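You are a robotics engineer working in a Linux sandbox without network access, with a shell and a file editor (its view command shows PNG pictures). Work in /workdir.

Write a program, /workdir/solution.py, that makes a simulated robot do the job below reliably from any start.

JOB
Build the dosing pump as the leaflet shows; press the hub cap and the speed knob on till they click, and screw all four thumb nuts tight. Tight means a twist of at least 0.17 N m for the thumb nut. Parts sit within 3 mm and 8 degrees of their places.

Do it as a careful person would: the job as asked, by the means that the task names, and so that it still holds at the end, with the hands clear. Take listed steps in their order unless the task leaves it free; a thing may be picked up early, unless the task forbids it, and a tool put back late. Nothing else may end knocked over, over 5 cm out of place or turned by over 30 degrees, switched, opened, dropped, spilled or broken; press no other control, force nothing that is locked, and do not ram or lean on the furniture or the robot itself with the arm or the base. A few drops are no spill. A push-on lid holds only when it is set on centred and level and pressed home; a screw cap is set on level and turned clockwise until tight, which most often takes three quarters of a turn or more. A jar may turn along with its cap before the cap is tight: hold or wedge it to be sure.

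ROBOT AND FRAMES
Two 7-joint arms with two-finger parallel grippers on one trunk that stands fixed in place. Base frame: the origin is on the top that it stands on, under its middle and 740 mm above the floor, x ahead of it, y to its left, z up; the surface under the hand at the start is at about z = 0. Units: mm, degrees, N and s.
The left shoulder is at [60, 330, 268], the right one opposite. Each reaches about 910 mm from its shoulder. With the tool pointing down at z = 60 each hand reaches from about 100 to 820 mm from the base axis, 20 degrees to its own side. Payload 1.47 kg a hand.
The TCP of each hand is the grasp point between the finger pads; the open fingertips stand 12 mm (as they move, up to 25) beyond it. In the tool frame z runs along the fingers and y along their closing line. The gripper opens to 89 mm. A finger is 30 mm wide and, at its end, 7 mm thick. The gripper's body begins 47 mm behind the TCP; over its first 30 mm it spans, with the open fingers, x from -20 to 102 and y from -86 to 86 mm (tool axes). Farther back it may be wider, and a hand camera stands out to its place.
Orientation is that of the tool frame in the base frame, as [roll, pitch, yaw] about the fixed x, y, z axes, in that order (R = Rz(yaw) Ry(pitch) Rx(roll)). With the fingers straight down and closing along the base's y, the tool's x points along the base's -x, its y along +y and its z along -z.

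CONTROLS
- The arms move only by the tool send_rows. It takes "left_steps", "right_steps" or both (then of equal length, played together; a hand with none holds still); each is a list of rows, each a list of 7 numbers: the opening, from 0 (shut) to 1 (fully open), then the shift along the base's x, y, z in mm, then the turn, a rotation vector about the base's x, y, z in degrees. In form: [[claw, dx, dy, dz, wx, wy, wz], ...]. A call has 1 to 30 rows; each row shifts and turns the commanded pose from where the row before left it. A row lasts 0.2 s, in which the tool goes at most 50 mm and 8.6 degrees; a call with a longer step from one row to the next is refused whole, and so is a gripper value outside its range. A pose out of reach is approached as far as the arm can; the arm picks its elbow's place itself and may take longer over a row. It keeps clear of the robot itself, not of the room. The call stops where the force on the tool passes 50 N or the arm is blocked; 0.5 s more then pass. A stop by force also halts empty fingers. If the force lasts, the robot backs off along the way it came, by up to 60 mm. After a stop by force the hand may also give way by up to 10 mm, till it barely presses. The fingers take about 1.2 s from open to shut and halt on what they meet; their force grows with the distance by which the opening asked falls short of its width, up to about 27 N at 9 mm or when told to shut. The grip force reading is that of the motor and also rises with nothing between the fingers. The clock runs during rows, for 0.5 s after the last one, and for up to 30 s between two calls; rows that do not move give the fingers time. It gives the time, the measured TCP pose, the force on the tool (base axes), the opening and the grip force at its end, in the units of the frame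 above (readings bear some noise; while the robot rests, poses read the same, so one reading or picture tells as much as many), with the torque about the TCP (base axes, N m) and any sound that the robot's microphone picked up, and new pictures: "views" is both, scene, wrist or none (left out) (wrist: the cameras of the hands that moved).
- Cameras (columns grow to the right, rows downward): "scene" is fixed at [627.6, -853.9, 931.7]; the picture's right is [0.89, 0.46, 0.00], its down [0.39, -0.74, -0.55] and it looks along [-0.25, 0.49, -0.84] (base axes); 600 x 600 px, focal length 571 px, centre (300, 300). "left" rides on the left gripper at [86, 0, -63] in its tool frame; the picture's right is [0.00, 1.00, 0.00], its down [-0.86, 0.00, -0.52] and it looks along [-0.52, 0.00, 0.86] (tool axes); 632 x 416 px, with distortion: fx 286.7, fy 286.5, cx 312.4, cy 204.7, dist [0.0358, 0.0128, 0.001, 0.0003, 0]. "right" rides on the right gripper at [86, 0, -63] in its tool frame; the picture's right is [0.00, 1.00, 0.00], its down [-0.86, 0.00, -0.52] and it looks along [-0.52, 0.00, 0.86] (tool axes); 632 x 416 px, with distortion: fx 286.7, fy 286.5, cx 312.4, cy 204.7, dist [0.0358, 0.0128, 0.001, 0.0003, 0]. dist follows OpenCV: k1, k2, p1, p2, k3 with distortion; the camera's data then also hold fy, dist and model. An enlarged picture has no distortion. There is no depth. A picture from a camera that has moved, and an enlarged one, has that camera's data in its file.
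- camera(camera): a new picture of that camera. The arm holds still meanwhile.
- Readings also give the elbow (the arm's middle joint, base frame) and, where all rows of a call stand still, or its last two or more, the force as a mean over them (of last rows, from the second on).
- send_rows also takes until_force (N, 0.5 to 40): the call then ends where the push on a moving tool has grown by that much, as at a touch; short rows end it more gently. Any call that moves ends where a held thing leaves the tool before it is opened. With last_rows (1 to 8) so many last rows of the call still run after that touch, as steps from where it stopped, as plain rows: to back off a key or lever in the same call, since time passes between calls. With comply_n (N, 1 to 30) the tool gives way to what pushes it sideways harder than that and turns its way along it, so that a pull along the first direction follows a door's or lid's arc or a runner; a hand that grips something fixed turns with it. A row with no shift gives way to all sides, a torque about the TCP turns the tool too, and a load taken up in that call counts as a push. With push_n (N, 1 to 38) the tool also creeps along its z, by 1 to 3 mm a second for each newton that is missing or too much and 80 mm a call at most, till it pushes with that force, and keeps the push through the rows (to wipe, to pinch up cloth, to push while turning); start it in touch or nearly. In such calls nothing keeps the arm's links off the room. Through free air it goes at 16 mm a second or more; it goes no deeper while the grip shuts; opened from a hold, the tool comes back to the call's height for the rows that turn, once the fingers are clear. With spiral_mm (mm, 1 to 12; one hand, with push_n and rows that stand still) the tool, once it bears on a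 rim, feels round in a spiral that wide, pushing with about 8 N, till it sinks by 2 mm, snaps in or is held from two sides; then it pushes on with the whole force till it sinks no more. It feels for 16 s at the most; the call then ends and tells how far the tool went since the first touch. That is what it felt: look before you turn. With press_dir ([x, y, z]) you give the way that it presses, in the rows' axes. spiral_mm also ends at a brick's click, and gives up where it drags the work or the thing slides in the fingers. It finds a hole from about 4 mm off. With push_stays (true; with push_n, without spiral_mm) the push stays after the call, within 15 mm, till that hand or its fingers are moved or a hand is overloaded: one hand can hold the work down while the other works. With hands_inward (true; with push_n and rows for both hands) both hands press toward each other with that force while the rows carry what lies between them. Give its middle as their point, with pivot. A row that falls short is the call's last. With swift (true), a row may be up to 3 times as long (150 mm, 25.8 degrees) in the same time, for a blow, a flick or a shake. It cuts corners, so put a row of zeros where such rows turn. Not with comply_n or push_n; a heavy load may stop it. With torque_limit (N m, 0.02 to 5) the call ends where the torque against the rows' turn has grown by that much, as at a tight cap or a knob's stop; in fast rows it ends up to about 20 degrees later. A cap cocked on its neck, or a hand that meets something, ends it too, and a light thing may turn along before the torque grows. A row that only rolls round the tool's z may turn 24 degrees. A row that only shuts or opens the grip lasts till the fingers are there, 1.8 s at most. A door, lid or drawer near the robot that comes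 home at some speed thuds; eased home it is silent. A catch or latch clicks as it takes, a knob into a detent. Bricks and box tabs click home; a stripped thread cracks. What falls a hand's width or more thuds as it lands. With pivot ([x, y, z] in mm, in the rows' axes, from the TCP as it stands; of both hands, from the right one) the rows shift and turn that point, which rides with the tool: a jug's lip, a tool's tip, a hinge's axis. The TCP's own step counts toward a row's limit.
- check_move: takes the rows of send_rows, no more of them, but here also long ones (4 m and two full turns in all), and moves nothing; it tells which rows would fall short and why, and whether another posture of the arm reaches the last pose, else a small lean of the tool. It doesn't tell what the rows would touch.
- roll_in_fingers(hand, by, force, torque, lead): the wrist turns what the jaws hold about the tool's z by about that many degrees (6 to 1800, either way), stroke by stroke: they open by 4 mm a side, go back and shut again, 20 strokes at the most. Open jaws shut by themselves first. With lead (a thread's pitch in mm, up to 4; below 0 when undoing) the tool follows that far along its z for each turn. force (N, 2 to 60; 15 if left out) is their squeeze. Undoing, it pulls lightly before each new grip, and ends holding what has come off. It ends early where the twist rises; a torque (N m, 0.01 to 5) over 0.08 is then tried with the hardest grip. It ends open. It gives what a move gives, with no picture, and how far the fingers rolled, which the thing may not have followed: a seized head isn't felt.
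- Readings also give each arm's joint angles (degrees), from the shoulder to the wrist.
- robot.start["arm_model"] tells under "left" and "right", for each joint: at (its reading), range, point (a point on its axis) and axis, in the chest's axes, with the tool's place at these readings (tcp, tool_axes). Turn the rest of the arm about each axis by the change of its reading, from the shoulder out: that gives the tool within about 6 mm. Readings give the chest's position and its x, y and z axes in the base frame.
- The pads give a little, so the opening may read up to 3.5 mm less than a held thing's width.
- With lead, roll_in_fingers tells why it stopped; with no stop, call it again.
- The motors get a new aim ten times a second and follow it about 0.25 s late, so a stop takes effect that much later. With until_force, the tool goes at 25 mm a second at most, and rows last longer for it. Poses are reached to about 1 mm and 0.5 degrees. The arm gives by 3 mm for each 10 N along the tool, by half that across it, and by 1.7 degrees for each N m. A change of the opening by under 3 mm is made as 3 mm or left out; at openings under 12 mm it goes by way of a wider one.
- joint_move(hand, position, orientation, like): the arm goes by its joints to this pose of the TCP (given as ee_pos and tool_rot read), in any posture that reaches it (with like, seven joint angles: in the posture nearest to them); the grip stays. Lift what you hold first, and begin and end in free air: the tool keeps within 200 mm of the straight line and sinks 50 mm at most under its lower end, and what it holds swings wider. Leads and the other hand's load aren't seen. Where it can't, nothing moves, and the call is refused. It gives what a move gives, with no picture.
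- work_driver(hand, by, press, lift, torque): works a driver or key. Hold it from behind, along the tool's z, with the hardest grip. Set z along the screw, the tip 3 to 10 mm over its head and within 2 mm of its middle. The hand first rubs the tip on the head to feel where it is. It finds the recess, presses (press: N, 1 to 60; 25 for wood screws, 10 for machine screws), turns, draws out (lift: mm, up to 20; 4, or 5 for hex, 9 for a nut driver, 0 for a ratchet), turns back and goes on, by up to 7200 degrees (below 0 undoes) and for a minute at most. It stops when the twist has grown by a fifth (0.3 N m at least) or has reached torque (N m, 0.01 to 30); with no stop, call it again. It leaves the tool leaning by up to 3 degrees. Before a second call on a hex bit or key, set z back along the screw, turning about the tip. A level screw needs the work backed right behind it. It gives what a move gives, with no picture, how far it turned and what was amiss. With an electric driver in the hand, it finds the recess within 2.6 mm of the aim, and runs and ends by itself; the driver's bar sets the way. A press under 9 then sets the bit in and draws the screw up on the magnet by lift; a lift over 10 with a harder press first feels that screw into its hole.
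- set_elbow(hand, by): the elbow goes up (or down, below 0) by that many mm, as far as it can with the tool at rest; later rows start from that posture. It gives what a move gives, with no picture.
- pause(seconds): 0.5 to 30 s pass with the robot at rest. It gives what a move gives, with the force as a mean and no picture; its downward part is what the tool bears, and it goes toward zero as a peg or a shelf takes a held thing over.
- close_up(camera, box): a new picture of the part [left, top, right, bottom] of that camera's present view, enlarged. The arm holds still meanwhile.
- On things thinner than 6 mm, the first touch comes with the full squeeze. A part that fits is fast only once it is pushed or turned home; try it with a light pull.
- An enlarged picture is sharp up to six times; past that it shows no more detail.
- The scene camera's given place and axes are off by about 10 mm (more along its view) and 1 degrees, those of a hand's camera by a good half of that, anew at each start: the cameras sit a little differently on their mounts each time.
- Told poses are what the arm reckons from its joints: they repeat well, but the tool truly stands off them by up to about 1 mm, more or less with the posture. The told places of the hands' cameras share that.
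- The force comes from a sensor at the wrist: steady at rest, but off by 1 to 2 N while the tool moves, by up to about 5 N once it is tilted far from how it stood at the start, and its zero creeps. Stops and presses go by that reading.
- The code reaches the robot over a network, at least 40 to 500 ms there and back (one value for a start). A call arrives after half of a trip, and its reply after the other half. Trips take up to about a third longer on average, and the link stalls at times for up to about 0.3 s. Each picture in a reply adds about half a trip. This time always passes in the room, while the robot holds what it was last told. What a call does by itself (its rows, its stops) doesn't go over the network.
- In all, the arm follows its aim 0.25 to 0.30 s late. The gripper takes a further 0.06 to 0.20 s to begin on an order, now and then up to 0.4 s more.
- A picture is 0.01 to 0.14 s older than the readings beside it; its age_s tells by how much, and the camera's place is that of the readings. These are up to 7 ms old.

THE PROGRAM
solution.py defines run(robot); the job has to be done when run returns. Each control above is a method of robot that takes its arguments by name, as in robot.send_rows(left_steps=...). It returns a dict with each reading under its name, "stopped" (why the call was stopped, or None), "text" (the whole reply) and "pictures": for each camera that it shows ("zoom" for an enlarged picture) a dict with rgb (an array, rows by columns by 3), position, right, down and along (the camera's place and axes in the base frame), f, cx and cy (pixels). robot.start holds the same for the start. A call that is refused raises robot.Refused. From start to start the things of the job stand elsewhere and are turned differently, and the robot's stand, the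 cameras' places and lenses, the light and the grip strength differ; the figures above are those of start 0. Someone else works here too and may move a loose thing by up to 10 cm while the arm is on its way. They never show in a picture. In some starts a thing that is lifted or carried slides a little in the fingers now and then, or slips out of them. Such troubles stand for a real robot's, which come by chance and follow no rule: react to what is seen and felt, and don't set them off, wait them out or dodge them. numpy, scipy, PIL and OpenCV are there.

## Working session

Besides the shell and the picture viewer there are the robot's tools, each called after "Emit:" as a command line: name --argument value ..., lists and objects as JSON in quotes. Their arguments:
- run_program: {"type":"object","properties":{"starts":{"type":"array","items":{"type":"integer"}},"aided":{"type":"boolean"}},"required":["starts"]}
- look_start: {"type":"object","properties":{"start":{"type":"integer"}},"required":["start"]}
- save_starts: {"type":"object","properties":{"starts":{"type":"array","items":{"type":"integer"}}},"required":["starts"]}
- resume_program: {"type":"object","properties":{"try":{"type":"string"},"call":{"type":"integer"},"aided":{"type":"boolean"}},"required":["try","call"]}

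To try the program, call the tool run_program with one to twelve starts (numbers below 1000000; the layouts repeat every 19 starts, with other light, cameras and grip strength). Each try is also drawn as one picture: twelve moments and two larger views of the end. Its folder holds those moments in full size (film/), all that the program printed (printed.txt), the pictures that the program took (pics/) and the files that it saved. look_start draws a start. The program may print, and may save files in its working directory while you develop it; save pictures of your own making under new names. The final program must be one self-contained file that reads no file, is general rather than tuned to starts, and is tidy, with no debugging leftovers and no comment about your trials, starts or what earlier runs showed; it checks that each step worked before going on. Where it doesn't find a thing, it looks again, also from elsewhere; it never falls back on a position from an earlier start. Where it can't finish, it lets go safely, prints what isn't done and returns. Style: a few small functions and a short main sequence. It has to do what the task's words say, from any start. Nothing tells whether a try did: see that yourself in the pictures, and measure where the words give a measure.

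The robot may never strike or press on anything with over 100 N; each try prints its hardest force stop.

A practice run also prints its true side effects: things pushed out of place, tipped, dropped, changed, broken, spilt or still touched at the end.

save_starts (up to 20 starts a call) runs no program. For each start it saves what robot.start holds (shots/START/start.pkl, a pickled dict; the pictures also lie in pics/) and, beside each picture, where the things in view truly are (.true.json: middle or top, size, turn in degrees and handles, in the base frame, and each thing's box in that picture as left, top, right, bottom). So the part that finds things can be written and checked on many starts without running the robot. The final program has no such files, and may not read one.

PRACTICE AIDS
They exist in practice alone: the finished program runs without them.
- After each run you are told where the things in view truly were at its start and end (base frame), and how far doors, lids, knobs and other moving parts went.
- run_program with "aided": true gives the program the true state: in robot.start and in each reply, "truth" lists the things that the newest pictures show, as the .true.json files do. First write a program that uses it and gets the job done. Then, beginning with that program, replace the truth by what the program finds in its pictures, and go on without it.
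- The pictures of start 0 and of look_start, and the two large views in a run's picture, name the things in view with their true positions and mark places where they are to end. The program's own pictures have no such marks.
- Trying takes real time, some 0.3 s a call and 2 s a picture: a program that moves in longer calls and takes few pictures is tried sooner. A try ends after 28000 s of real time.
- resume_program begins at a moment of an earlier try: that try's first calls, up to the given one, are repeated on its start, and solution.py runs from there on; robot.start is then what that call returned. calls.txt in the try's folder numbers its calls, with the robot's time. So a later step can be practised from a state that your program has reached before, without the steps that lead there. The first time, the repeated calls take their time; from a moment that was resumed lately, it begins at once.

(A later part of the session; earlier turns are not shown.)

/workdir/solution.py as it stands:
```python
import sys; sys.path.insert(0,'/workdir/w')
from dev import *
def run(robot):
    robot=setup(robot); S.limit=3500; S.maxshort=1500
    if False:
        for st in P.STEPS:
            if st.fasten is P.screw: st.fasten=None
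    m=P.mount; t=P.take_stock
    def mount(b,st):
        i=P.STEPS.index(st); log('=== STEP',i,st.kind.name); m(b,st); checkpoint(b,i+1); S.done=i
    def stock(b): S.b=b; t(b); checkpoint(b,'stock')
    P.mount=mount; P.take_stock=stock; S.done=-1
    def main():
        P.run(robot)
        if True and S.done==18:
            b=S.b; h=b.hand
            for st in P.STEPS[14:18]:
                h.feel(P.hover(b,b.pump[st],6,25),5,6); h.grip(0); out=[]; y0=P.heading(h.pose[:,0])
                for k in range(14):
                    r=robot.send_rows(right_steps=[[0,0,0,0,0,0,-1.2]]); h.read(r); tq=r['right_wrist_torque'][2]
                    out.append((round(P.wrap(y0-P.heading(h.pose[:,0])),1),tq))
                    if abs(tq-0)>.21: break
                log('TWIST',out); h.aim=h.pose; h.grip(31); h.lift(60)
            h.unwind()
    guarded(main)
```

View /workdir/w/m1.png

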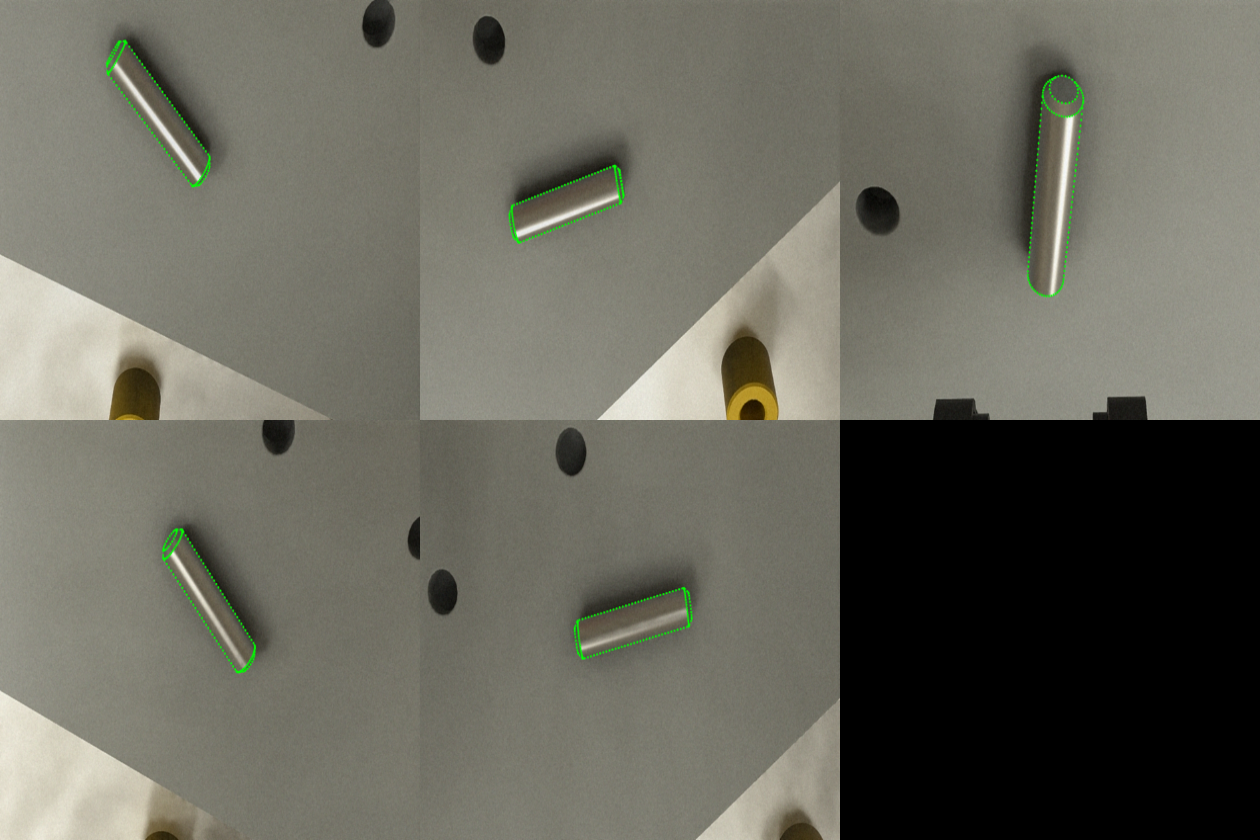

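```bash
cd /workdir; python3 w/full.py measure; cp w/pump.py w/pump_039.py
```

```text
(no output)
```

Emit:
run_program --starts '[135,137,140,142,127,128,130,131]'

```text
start 135: the program ran to its end; ended at 1921 s after 788 calls; force stops 0; side effects: none; picture: runs/039_start135/film.png
truly, at the start (base frame, mm): pump motor middle [280.0, -396.0, 69.0], turned -134.0 degrees; thrust washer middle [280.0, -187.0, 22.0], turned -50.0 degrees; drive disc middle [186.0, -77.0, 25.0], turned -50.0 degrees; roller middle [185.0, -294.0, 22.0], turned -101.0 degrees; roller middle [215.0, -262.0, 22.0], turned 162.0 degrees; roller middle [238.0, 29.0, 10.0], turned 17.0 degrees; keeper disc middle [234.0, -134.0, 24.0], turned -50.0 degrees; track housing middle [491.0, -372.0, 28.0], turned 43.0 degrees; inlet fitting middle [464.0, -615.0, 15.0], turned 76.0 degrees; outlet fitting middle [776.0, -582.0, 15.0], turned 40.0 degrees; pump cover middle [659.0, -483.0, 30.0], turned -46.0 degrees; hub cap middle [-12.0, -260.0, 7.0], turned 131.0 degrees; speed knob middle [139.0, 59.0, 9.0], turned 171.0 degrees; thumb nut middle [427.0, -259.0, 8.0], turned -24.0 degrees; thumb nut middle [415.0, -508.0, 8.0], turned 49.0 degrees; thumb nut middle [645.0, -608.0, 20.0], turned -135.0 degrees
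truly, at the end (base frame, mm): pump motor middle [280.0, -396.0, 69.0], turned -134.0 degrees; thrust washer middle [301.0, -374.0, 64.0], turned -49.0 degrees; roller pin middle [306.0, -354.0, 87.0], turned -32.0 degrees; keeper disc middle [302.0, -375.0, 98.0], turned -134.0 degrees; track housing middle [302.0, -375.0, 90.0], turned -134.0 degrees; inlet fitting middle [272.0, -320.0, 102.0], turned -134.0 degrees; outlet fitting middle [247.0, -346.0, 102.0], turned -134.0 degrees; pump cover middle [300.0, -375.0, 128.0], turned -44.0 degrees; hub cap middle [301.0, -375.0, 110.0], turned 0.0 degrees; thumb nut middle [300.0, -318.0, 131.0], turned -61.0 degrees; thumb nut middle [245.0, -376.0, 131.0], turned 20.0 degrees; thumb nut middle [302.0, -431.0, 131.0], turned -170.0 degrees; thumb nut middle [358.0, -373.0, 131.0], turned 81.0 degrees; cover parts board middle [637.0, -539.0, 10.0], turned -46.0 degrees; dosing pump leaflet middle [522.0, -65.0, 133.0], turned -48.0 degrees
The pump is built.

start 137: the program ran to its end; ended at 1686 s after 833 calls; force stops 0; side effects: none; picture: runs/039_start137/film.png
truly, at the start (base frame, mm): pump motor middle [261.0, -340.0, 69.0], turned 35.0 degrees; thrust washer middle [255.0, -122.0, 22.0], turned -46.0 degrees; drive disc middle [155.0, -17.0, 25.0], turned -46.0 degrees; roller pin middle [105.0, -65.0, 22.0], turned -46.0 degrees; roller middle [302.0, -15.0, 10.0], turned 16.0 degrees; roller pin middle [139.0, -101.0, 22.0], turned -46.0 degrees; roller middle [284.0, 26.0, 10.0], turned 76.0 degrees; roller pin middle [174.0, -138.0, 22.0], turned -46.0 degrees; roller middle [75.0, -216.0, 10.0], turned 63.0 degrees; keeper disc middle [207.0, -71.0, 24.0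], turned -46.0 degrees; track housing middle [446.0, -232.0, 28.0], turned -38.0 degrees; inlet fitting middle [603.0, -547.0, 27.0], turned -134.0 degrees; outlet fitting middle [735.0, -585.0, 15.0], turned -135.0 degrees; pump cover middle [653.0, -438.0, 30.0], turned -46.0 degrees; hub cap middle [398.0, -140.0, 7.0], turned 66.0 degrees; speed knob middle [138.0, -254.0, 9.0], turned 48.0 degrees
truly, at the end (base frame, mm): pump motor middle [261.0, -340.0, 69.0], turned 35.0 degrees; roller pin middle [225.0, -340.0, 87.0], turned -102.0 degrees; keeper disc middle [237.0, -358.0, 98.0], turned 155.0 degrees; track housing middle [237.0, -357.0, 90.0], turned 35.0 degrees; outlet fitting middle [286.0, -395.0, 102.0], turned 35.0 degrees; pump cover middle [236.0, -357.0, 128.0], turned -55.0 degrees; hub cap middle [237.0, -357.0, 110.0], turned 86.0 degrees; speed knob middle [138.0, -254.0, 9.0], turned 48.0 degrees; thumb nut middle [227.0, -413.0, 131.0], turned 109.0 degrees; thumb nut middle [511.0, -639.0, 8.0], turned 96.0 degrees; thumb nut middle [181.0, -347.0, 137.0], turned -123.0 degrees; thumb nut middle [246.0, -302.0, 131.0], turned 135.0 degrees; cover parts board middle [631.0, -494.0, 10.0], turned -46.0 degrees; dosing pump leaflet middle [566.0, -56.0, 133.0], turned -53.0 degrees
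Trying again, since the part has slipped out of the fingers.
Trying again, since the thumb nut does not come tight.
Trying again, since the pump is not where it was.
Trying again, since the pump is not where it was.
Trying again, since the pump is not where it was.
Trying again, since the pump is not where it was.
Stopped, since the pump is not where it was. Not done: thumb nut, thumb nut, speed knob

start 140: the program ran to its end; ended at 1644 s after 1041 calls; force stops 0; side effects: none; picture: runs/039_start140/film.png
truly, at the start (base frame, mm): pump motor middle [387.0, -298.0, 69.0], turned 139.0 degrees; thrust washer middle [276.0, -120.0, 22.0], turned -45.0 degrees; drive disc middle [173.0, -18.0, 25.0], turned -45.0 degrees; roller pin middle [124.0, -67.0, 22.0], turned -45.0 degrees; roller middle [261.0, -173.0, 22.0], turned 92.0 degrees; roller pin middle [159.0, -102.0, 22.0], turned -45.0 degrees; roller middle [39.0, -155.0, 10.0], turned 134.0 degrees; roller pin middle [194.0, -138.0, 22.0], turned -45.0 degrees; roller middle [322.0, -69.0, 10.0], turned 2.0 degrees; keeper disc middle [226.0, -71.0, 24.0], turned -45.0 degrees; track housing middle [219.0, -385.0, 28.0], turned -107.0 degrees; inlet fitting middle [558.0, -361.0, 15.0], turned -92.0 degrees; outlet fitting middle [720.0, -407.0, 15.0], turned -42.0 degrees; pump cover middle [631.0, -461.0, 30.0], turned -44.0 degrees; hub cap middle [252.0, -1.0, 7.0], turned 144.0 degrees; speed knob middle [127.0, -264.0, 9.0], turned 162.0 degrees
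truly, at the end (base frame, mm): pump motor middle [387.0, -298.0, 69.0], turned 139.0 degrees; thrust washer middle [409.0, -318.0, 64.0], turned -132.0 degrees; drive disc middle [410.0, -318.0, 70.0], turned -102.0 degrees; roller middle [431.0, -322.0, 85.0], turned 5.0 degrees; roller pin middle [431.0, -322.0, 87.0], turned -178.0 degrees; roller middle [403.0, -298.0, 85.0], turned -145.0 degrees; roller pin middle [404.0, -298.0, 87.0], turned -177.0 degrees; roller middle [396.0, -333.0, 85.0], turned 66.0 degrees; keeper disc middle [410.0, -318.0, 98.0], turned -101.0 degrees; track housing middle [410.0, -317.0, 90.0], turned 139.0 degrees; inlet fitting middle [463.0, -284.0, 102.0], turned 139.0 degrees; outlet fitting middle [435.0, -261.0, 102.0], turned 139.0 degrees; pump cover middle [410.0, -318.0, 128.0], turned -41.0 degrees; hub cap middle [410.0, -318.0, 110.0], turned -46.0 degrees; speed knob middle [338.0, -257.0, 72.0], turned 94.0 degrees; thumb nut middle [353.0, -322.0, 131.0], turned 90.0 degrees
The pump is built.

start 142: the program ran to its end; ended at 1484 s after 652 calls; force stops 0; side effects: none; picture: runs/039_start142/film.png
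truly, at the start (base frame, mm): pump motor middle [274.0, -403.0, 69.0], turned 23.0 degrees; thrust washer middle [276.0, -120.0, 22.0], turned -45.0 degrees; drive disc middle [173.0, -18.0, 25.0], turned -45.0 degrees; roller pin middle [124.0, -67.0, 22.0], turned -45.0 degrees; roller middle [280.0, 7.0, 10.0], turned -24.0 degrees; roller pin middle [159.0, -102.0, 22.0], turned -45.0 degrees; roller middle [313.0, -44.0, 10.0], turned -134.0 degrees; roller pin middle [194.0, -138.0, 22.0], turned -45.0 degrees; roller middle [85.0, -195.0, 10.0], turned -81.0 degrees; keeper disc middle [226.0, -71.0, 24.0], turned -45.0 degrees; track housing middle [511.0, -319.0, 28.0], turned 71.0 degrees; inlet fitting middle [722.0, -569.0, 15.0], turned 26.0 degrees; outlet fitting middle [782.0, -479.0, 9.0], turned -63.0 degrees; pump cover middle [635.0, -458.0, 30.0], turned -45.0 degrees; speed knob middle [375.0, -124.0, 9.0], turned -127.0 degrees; thumb nut middle [554.0, -585.0, 20.0], turned 12.0 degrees
truly, at the end (base frame, mm): pump motor middle [274.0, -403.0, 69.0], turned 24.0 degrees; keeper disc middle [247.0, -415.0, 98.0], turned 144.0 degrees; track housing middle [247.0, -415.0, 90.0], turned 24.0 degrees; inlet fitting middle [315.0, -717.0, 9.0], turned 121.0 degrees; outlet fitting middle [782.0, -479.0, 9.0], turned -63.0 degrees; pump cover middle [635.0, -458.0, 30.0], turned -45.0 degrees; hub cap middle [246.0, -415.0, 110.0], turned -83.0 degrees; speed knob middle [375.0, -124.0, 9.0], turned -127.0 degrees; thumb nut middle [554.0, -585.0, 20.0], turned 12.0 degrees; thumb nut middle [480.0, -602.0, 8.0], turned -138.0 degrees; thumb nut middle [440.0, -238.0, 8.0], turned -155.0 degrees; thumb nut middle [610.0, -616.0, 20.0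], turned -112.0 degrees; dosing pump leaflet middle [633.0, -118.0, 133.0], turned -50.0 degrees; rotor parts board middle [187.0, -110.0, 10.0], turned -45.0 degrees
Trying again, since the part has slipped out of the fingers.
Trying again, since something is in the way of the inlet fitting.
Trying again, since the inlet fitting cannot be gripped where it lies.
Trying again, since the inlet fitting cannot be gripped where it lies.
Trying again, since the inlet fitting cannot be gripped where it lies.
Stopped, since the inlet fitting cannot be gripped where it lies. Not done: inlet fitting, outlet fitting, cover, thumb nut, thumb nut, thumb nut, thumb nut, speed knob

start 127: the program ran to its end; ended at 1992 s after 1127 calls; force stops 0; side effects: none; picture: runs/039_start127/film.png
truly, at the start (base frame, mm): pump motor middle [322.0, -295.0, 69.0], turned -45.0 degrees; thrust washer middle [266.0, -88.0, 22.0], turned -45.0 degrees; drive disc middle [164.0, 14.0, 25.0], turned -45.0 degrees; roller middle [187.0, -296.0, 10.0], turned -63.0 degrees; roller pin middle [149.0, -70.0, 22.0], turned -45.0 degrees; roller pin middle [185.0, -106.0, 22.0], turned -45.0 degrees; roller middle [300.0, -114.0, 22.0], turned -19.0 degrees; keeper disc middle [217.0, -39.0, 24.0], turned -45.0 degrees; track housing middle [474.0, -403.0, 28.0], turned -32.0 degrees; inlet fitting middle [508.0, -558.0, 27.0], turned 113.0 degrees; outlet fitting middle [598.0, -333.0, 15.0], turned 56.0 degrees; pump cover middle [635.0, -458.0, 30.0], turned -45.0 degrees; hub cap middle [355.0, 43.0, 7.0], turned -164.0 degrees; speed knob middle [82.0, -68.0, 21.0], turned -42.0 degrees; thumb nut middle [807.0, -527.0, 8.0], turned 139.0 degrees; thumb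 nut middle [546.0, -263.0, 8.0], turned -141.0 degrees
truly, at the end (base frame, mm): pump motor middle [321.0, -295.0, 69.0], turned -45.0 degrees; thrust washer middle [300.0, -273.0, 64.0], turned -61.0 degrees; roller pin middle [306.0, -294.0, 87.0], turned -16.0 degrees; roller middle [316.0, -259.0, 85.0], turned -24.0 degrees; keeper disc middle [301.0, -273.0, 98.0], turned -45.0 degrees; track housing middle [300.0, -273.0, 90.0], turned -44.0 degrees; inlet fitting middle [245.0, -303.0, 102.0], turned -44.0 degrees; outlet fitting middle [271.0, -328.0, 102.0], turned -44.0 degrees; pump cover middle [300.0, -273.0, 128.0], turned -45.0 degrees; hub cap middle [300.0, -274.0, 110.0], turned 76.0 degrees; speed knob middle [367.0, -340.0, 72.0], turned -43.0 degrees; thumb nut middle [300.0, -330.0, 131.0], turned 123.0 degrees; thumb nut middle [300.0, -217.0, 131.0], turned -109.0 degrees; thumb nut middle [244.0, -274.0, 131.0], turned 130.0 degrees; thumb nut middle [357.0, -273.0, 131.0], turned 10.0 degrees; dosing pump leaflet middle [595.0, -105.0, 133.0], turned -45.0 degrees
Trying again, since the part has slipped out of the fingers.
Trying again, since the part has slipped out of the fingers.
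The pump is built.

start 128: the program ran to its end; ended at 1688 s after 814 calls; force stops 0; side effects: none; picture: runs/039_start128/film.png
truly, at the start (base frame, mm): pump motor middle [322.0, -311.0, 69.0], turned -49.0 degrees; thrust washer middle [276.0, -120.0, 22.0], turned -45.0 degrees; drive disc middle [173.0, -18.0, 25.0], turned -45.0 degrees; roller middle [325.0, -148.0, 10.0], turned 71.0 degrees; roller middle [363.0, -165.0, 10.0], turned -81.0 degrees; keeper disc middle [226.0, -71.0, 24.0], turned -45.0 degrees; track housing middle [455.0, -456.0, 28.0], turned -48.0 degrees; inlet fitting middle [639.0, -333.0, 15.0], turned 148.0 degrees; outlet fitting middle [615.0, -567.0, 27.0], turned -135.0 degrees; pump cover middle [634.0, -479.0, 30.0], turned -43.0 degrees; hub cap middle [173.0, -168.0, 19.0], turned -42.0 degrees; thumb nut middle [559.0, -396.0, 8.0], turned -69.0 degrees; thumb nut middle [523.0, -312.0, 8.0], turned -51.0 degrees; thumb nut middle [720.0, -528.0, 20.0], turned -40.0 degrees; thumb nut middle [709.0, -627.0, 8.0], turned 26.0 degrees; dosing pump leaflet middle [487.0, -70.0, 133.0], turned -44.0 degrees
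truly, at the end (base frame, mm): pump motor middle [321.0, -311.0, 69.0], turned -49.0 degrees; roller pin middle [282.0, -282.0, 87.0], turned -122.0 degrees; roller pin middle [307.0, -309.0, 87.0], turned -89.0 degrees; roller middle [282.0, -282.0, 85.0], turned -54.0 degrees; keeper disc middle [302.0, -289.0, 98.0], turned -49.0 degrees; track housing middle [302.0, -288.0, 90.0], turned -49.0 degrees; inlet fitting middle [246.0, -314.0, 102.0], turned -49.0 degrees; outlet fitting middle [269.0, -340.0, 102.0], turned -49.0 degrees; pump cover middle [302.0, -288.0, 128.0], turned -49.0 degrees; hub cap middle [302.0, -289.0, 110.0], turned -90.0 degrees; speed knob middle [364.0, -359.0, 72.0], turned 4.0 degrees; thumb nut middle [245.0, -285.0, 131.0], turned -34.0 degrees; thumb nut middle [298.0, -345.0, 131.0], turned -83.0 degrees; thumb nut middle [358.0, -292.0, 131.0], turned -38.0 degrees; thumb nut middle [305.0, -232.0, 131.0], turned 46.0 degrees; dosing pump leaflet middle [487.0, -70.0, 133.0], turned -44.0 degrees
Trying again, since something is in the way of the track housing.
The pump is built.

start 130: the program ran to its end; ended at 1872 s after 782 calls; force stops 0; side effects: none; picture: runs/039_start130/film.png
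truly, at the start (base frame, mm): pump motor middle [308.0, -358.0, 69.0], turned 47.0 degrees; thrust washer middle [276.0, -120.0, 22.0], turned -45.0 degrees; drive disc middle [173.0, -18.0, 25.0], turned -45.0 degrees; roller pin middle [124.0, -67.0, 22.0], turned -45.0 degrees; roller middle [392.0, -198.0, 10.0], turned 126.0 degrees; roller pin middle [159.0, -102.0, 22.0], turned -45.0 degrees; roller middle [168.0, -289.0, 10.0], turned -130.0 degrees; roller pin middle [194.0, -138.0, 22.0], turned -45.0 degrees; roller middle [303.0, -226.0, 10.0], turned 59.0 degrees; keeper disc middle [226.0, -71.0, 24.0], turned -45.0 degrees; track housing middle [430.0, -473.0, 28.0], turned 44.0 degrees; inlet fitting middle [585.0, -334.0, 15.0], turned -93.0 degrees; outlet fitting middle [787.0, -570.0, 9.0], turned -125.0 degrees; pump cover middle [683.0, -468.0, 30.0], turned -50.0 degrees; hub cap middle [227.0, 71.0, 7.0], turned -164.0 degrees; speed knob middle [73.0, -217.0, 9.0], turned -98.0 degrees
truly, at the end (base frame, mm): pump motor middle [308.0, -358.0, 69.0], turned 47.0 degrees; thrust washer middle [288.0, -380.0, 64.0], turned -44.0 degrees; roller middle [273.0, -366.0, 85.0], turned 68.0 degrees; roller pin middle [284.0, -401.0, 87.0], turned -29.0 degrees; roller middle [284.0, -401.0, 85.0], turned 3.0 degrees; keeper disc middle [288.0, -380.0, 98.0], turned 168.0 degrees; track housing middle [288.0, -380.0, 90.0], turned 47.0 degrees; inlet fitting middle [319.0, -434.0, 102.0], turned 47.0 degrees; outlet fitting middle [344.0, -407.0, 102.0], turned 47.0 degrees; pump cover middle [288.0, -380.0, 128.0], turned -43.0 degrees; hub cap middle [288.0, -380.0, 110.0], turned 123.0 degrees; speed knob middle [352.0, -311.0, 72.0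], turned -146.0 degrees; thumb nut middle [231.0, -382.0, 131.0], turned 158.0 degrees; thumb nut middle [290.0, -437.0, 131.0], turned -90.0 degrees; thumb nut middle [344.0, -378.0, 131.0], turned 173.0 degrees; thumb nut middle [286.0, -324.0, 131.0], turned -6.0 degrees
The pump is built.

start 131: the program ran to its end; ended at 2077 s after 990 calls; force stops 0; side effects: none; picture: runs/039_start131/film.png
truly, at the start (base frame, mm): pump motor middle [342.0, -306.0, 69.0], turned -44.0 degrees; thrust washer middle [253.0, -114.0, 22.0], turned -45.0 degrees; drive disc middle [151.0, -11.0, 25.0], turned -45.0 degrees; roller middle [25.0, -170.0, 10.0], turned 108.0 degrees; roller middle [90.0, -221.0, 10.0], turned -21.0 degrees; roller middle [299.0, -446.0, 10.0], turned -3.0 degrees; keeper disc middle [203.0, -64.0, 24.0], turned -45.0 degrees; track housing middle [469.0, -426.0, 28.0], turned 30.0 degrees; inlet fitting middle [804.0, -517.0, 15.0], turned 112.0 degrees; outlet fitting middle [515.0, -689.0, 15.0], turned -29.0 degrees; pump cover middle [603.0, -496.0, 30.0], turned -45.0 degrees; hub cap middle [165.0, -225.0, 19.0], turned -49.0 degrees; thumb nut middle [372.0, -526.0, 8.0], turned -173.0 degrees; thumb nut middle [564.0, -390.0, 8.0], turned -120.0 degrees; thumb nut middle [714.0, -624.0, 8.0], turned -76.0 degrees; thumb nut middle [576.0, -322.0, 8.0], turned 163.0 degrees
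truly, at the end (base frame, mm): pump motor middle [342.0, -306.0, 69.0], turned -44.0 degrees; roller pin middle [301.0, -280.0, 87.0], turned -121.0 degrees; roller pin middle [327.0, -306.0, 87.0], turned -13.0 degrees; keeper disc middle [321.0, -285.0, 98.0], turned -45.0 degrees; track housing middle [320.0, -285.0, 90.0], turned -44.0 degrees; inlet fitting middle [266.0, -315.0, 102.0], turned -44.0 degrees; outlet fitting middle [291.0, -340.0, 102.0], turned -44.0 degrees; pump cover middle [321.0, -286.0, 128.0], turned -44.0 degrees; hub cap middle [321.0, -286.0, 110.0], turned -73.0 degrees; speed knob middle [388.0, -351.0, 72.0], turned -122.0 degrees; thumb nut middle [320.0, -229.0, 131.0], turned -164.0 degrees; thumb nut middle [321.0, -342.0, 131.0], turned -98.0 degrees; thumb nut middle [264.0, -286.0, 131.0], turned -55.0 degrees; thumb nut middle [377.0, -285.0, 131.0], turned 128.0 degrees; dosing pump leaflet middle [552.0, -42.0, 133.0], turned -31.0 degrees; cover parts board middle [582.0, -553.0, 10.0], turned -45.0 degrees
Trying again, since the part has slipped out of the fingers.
The pump is built.
```

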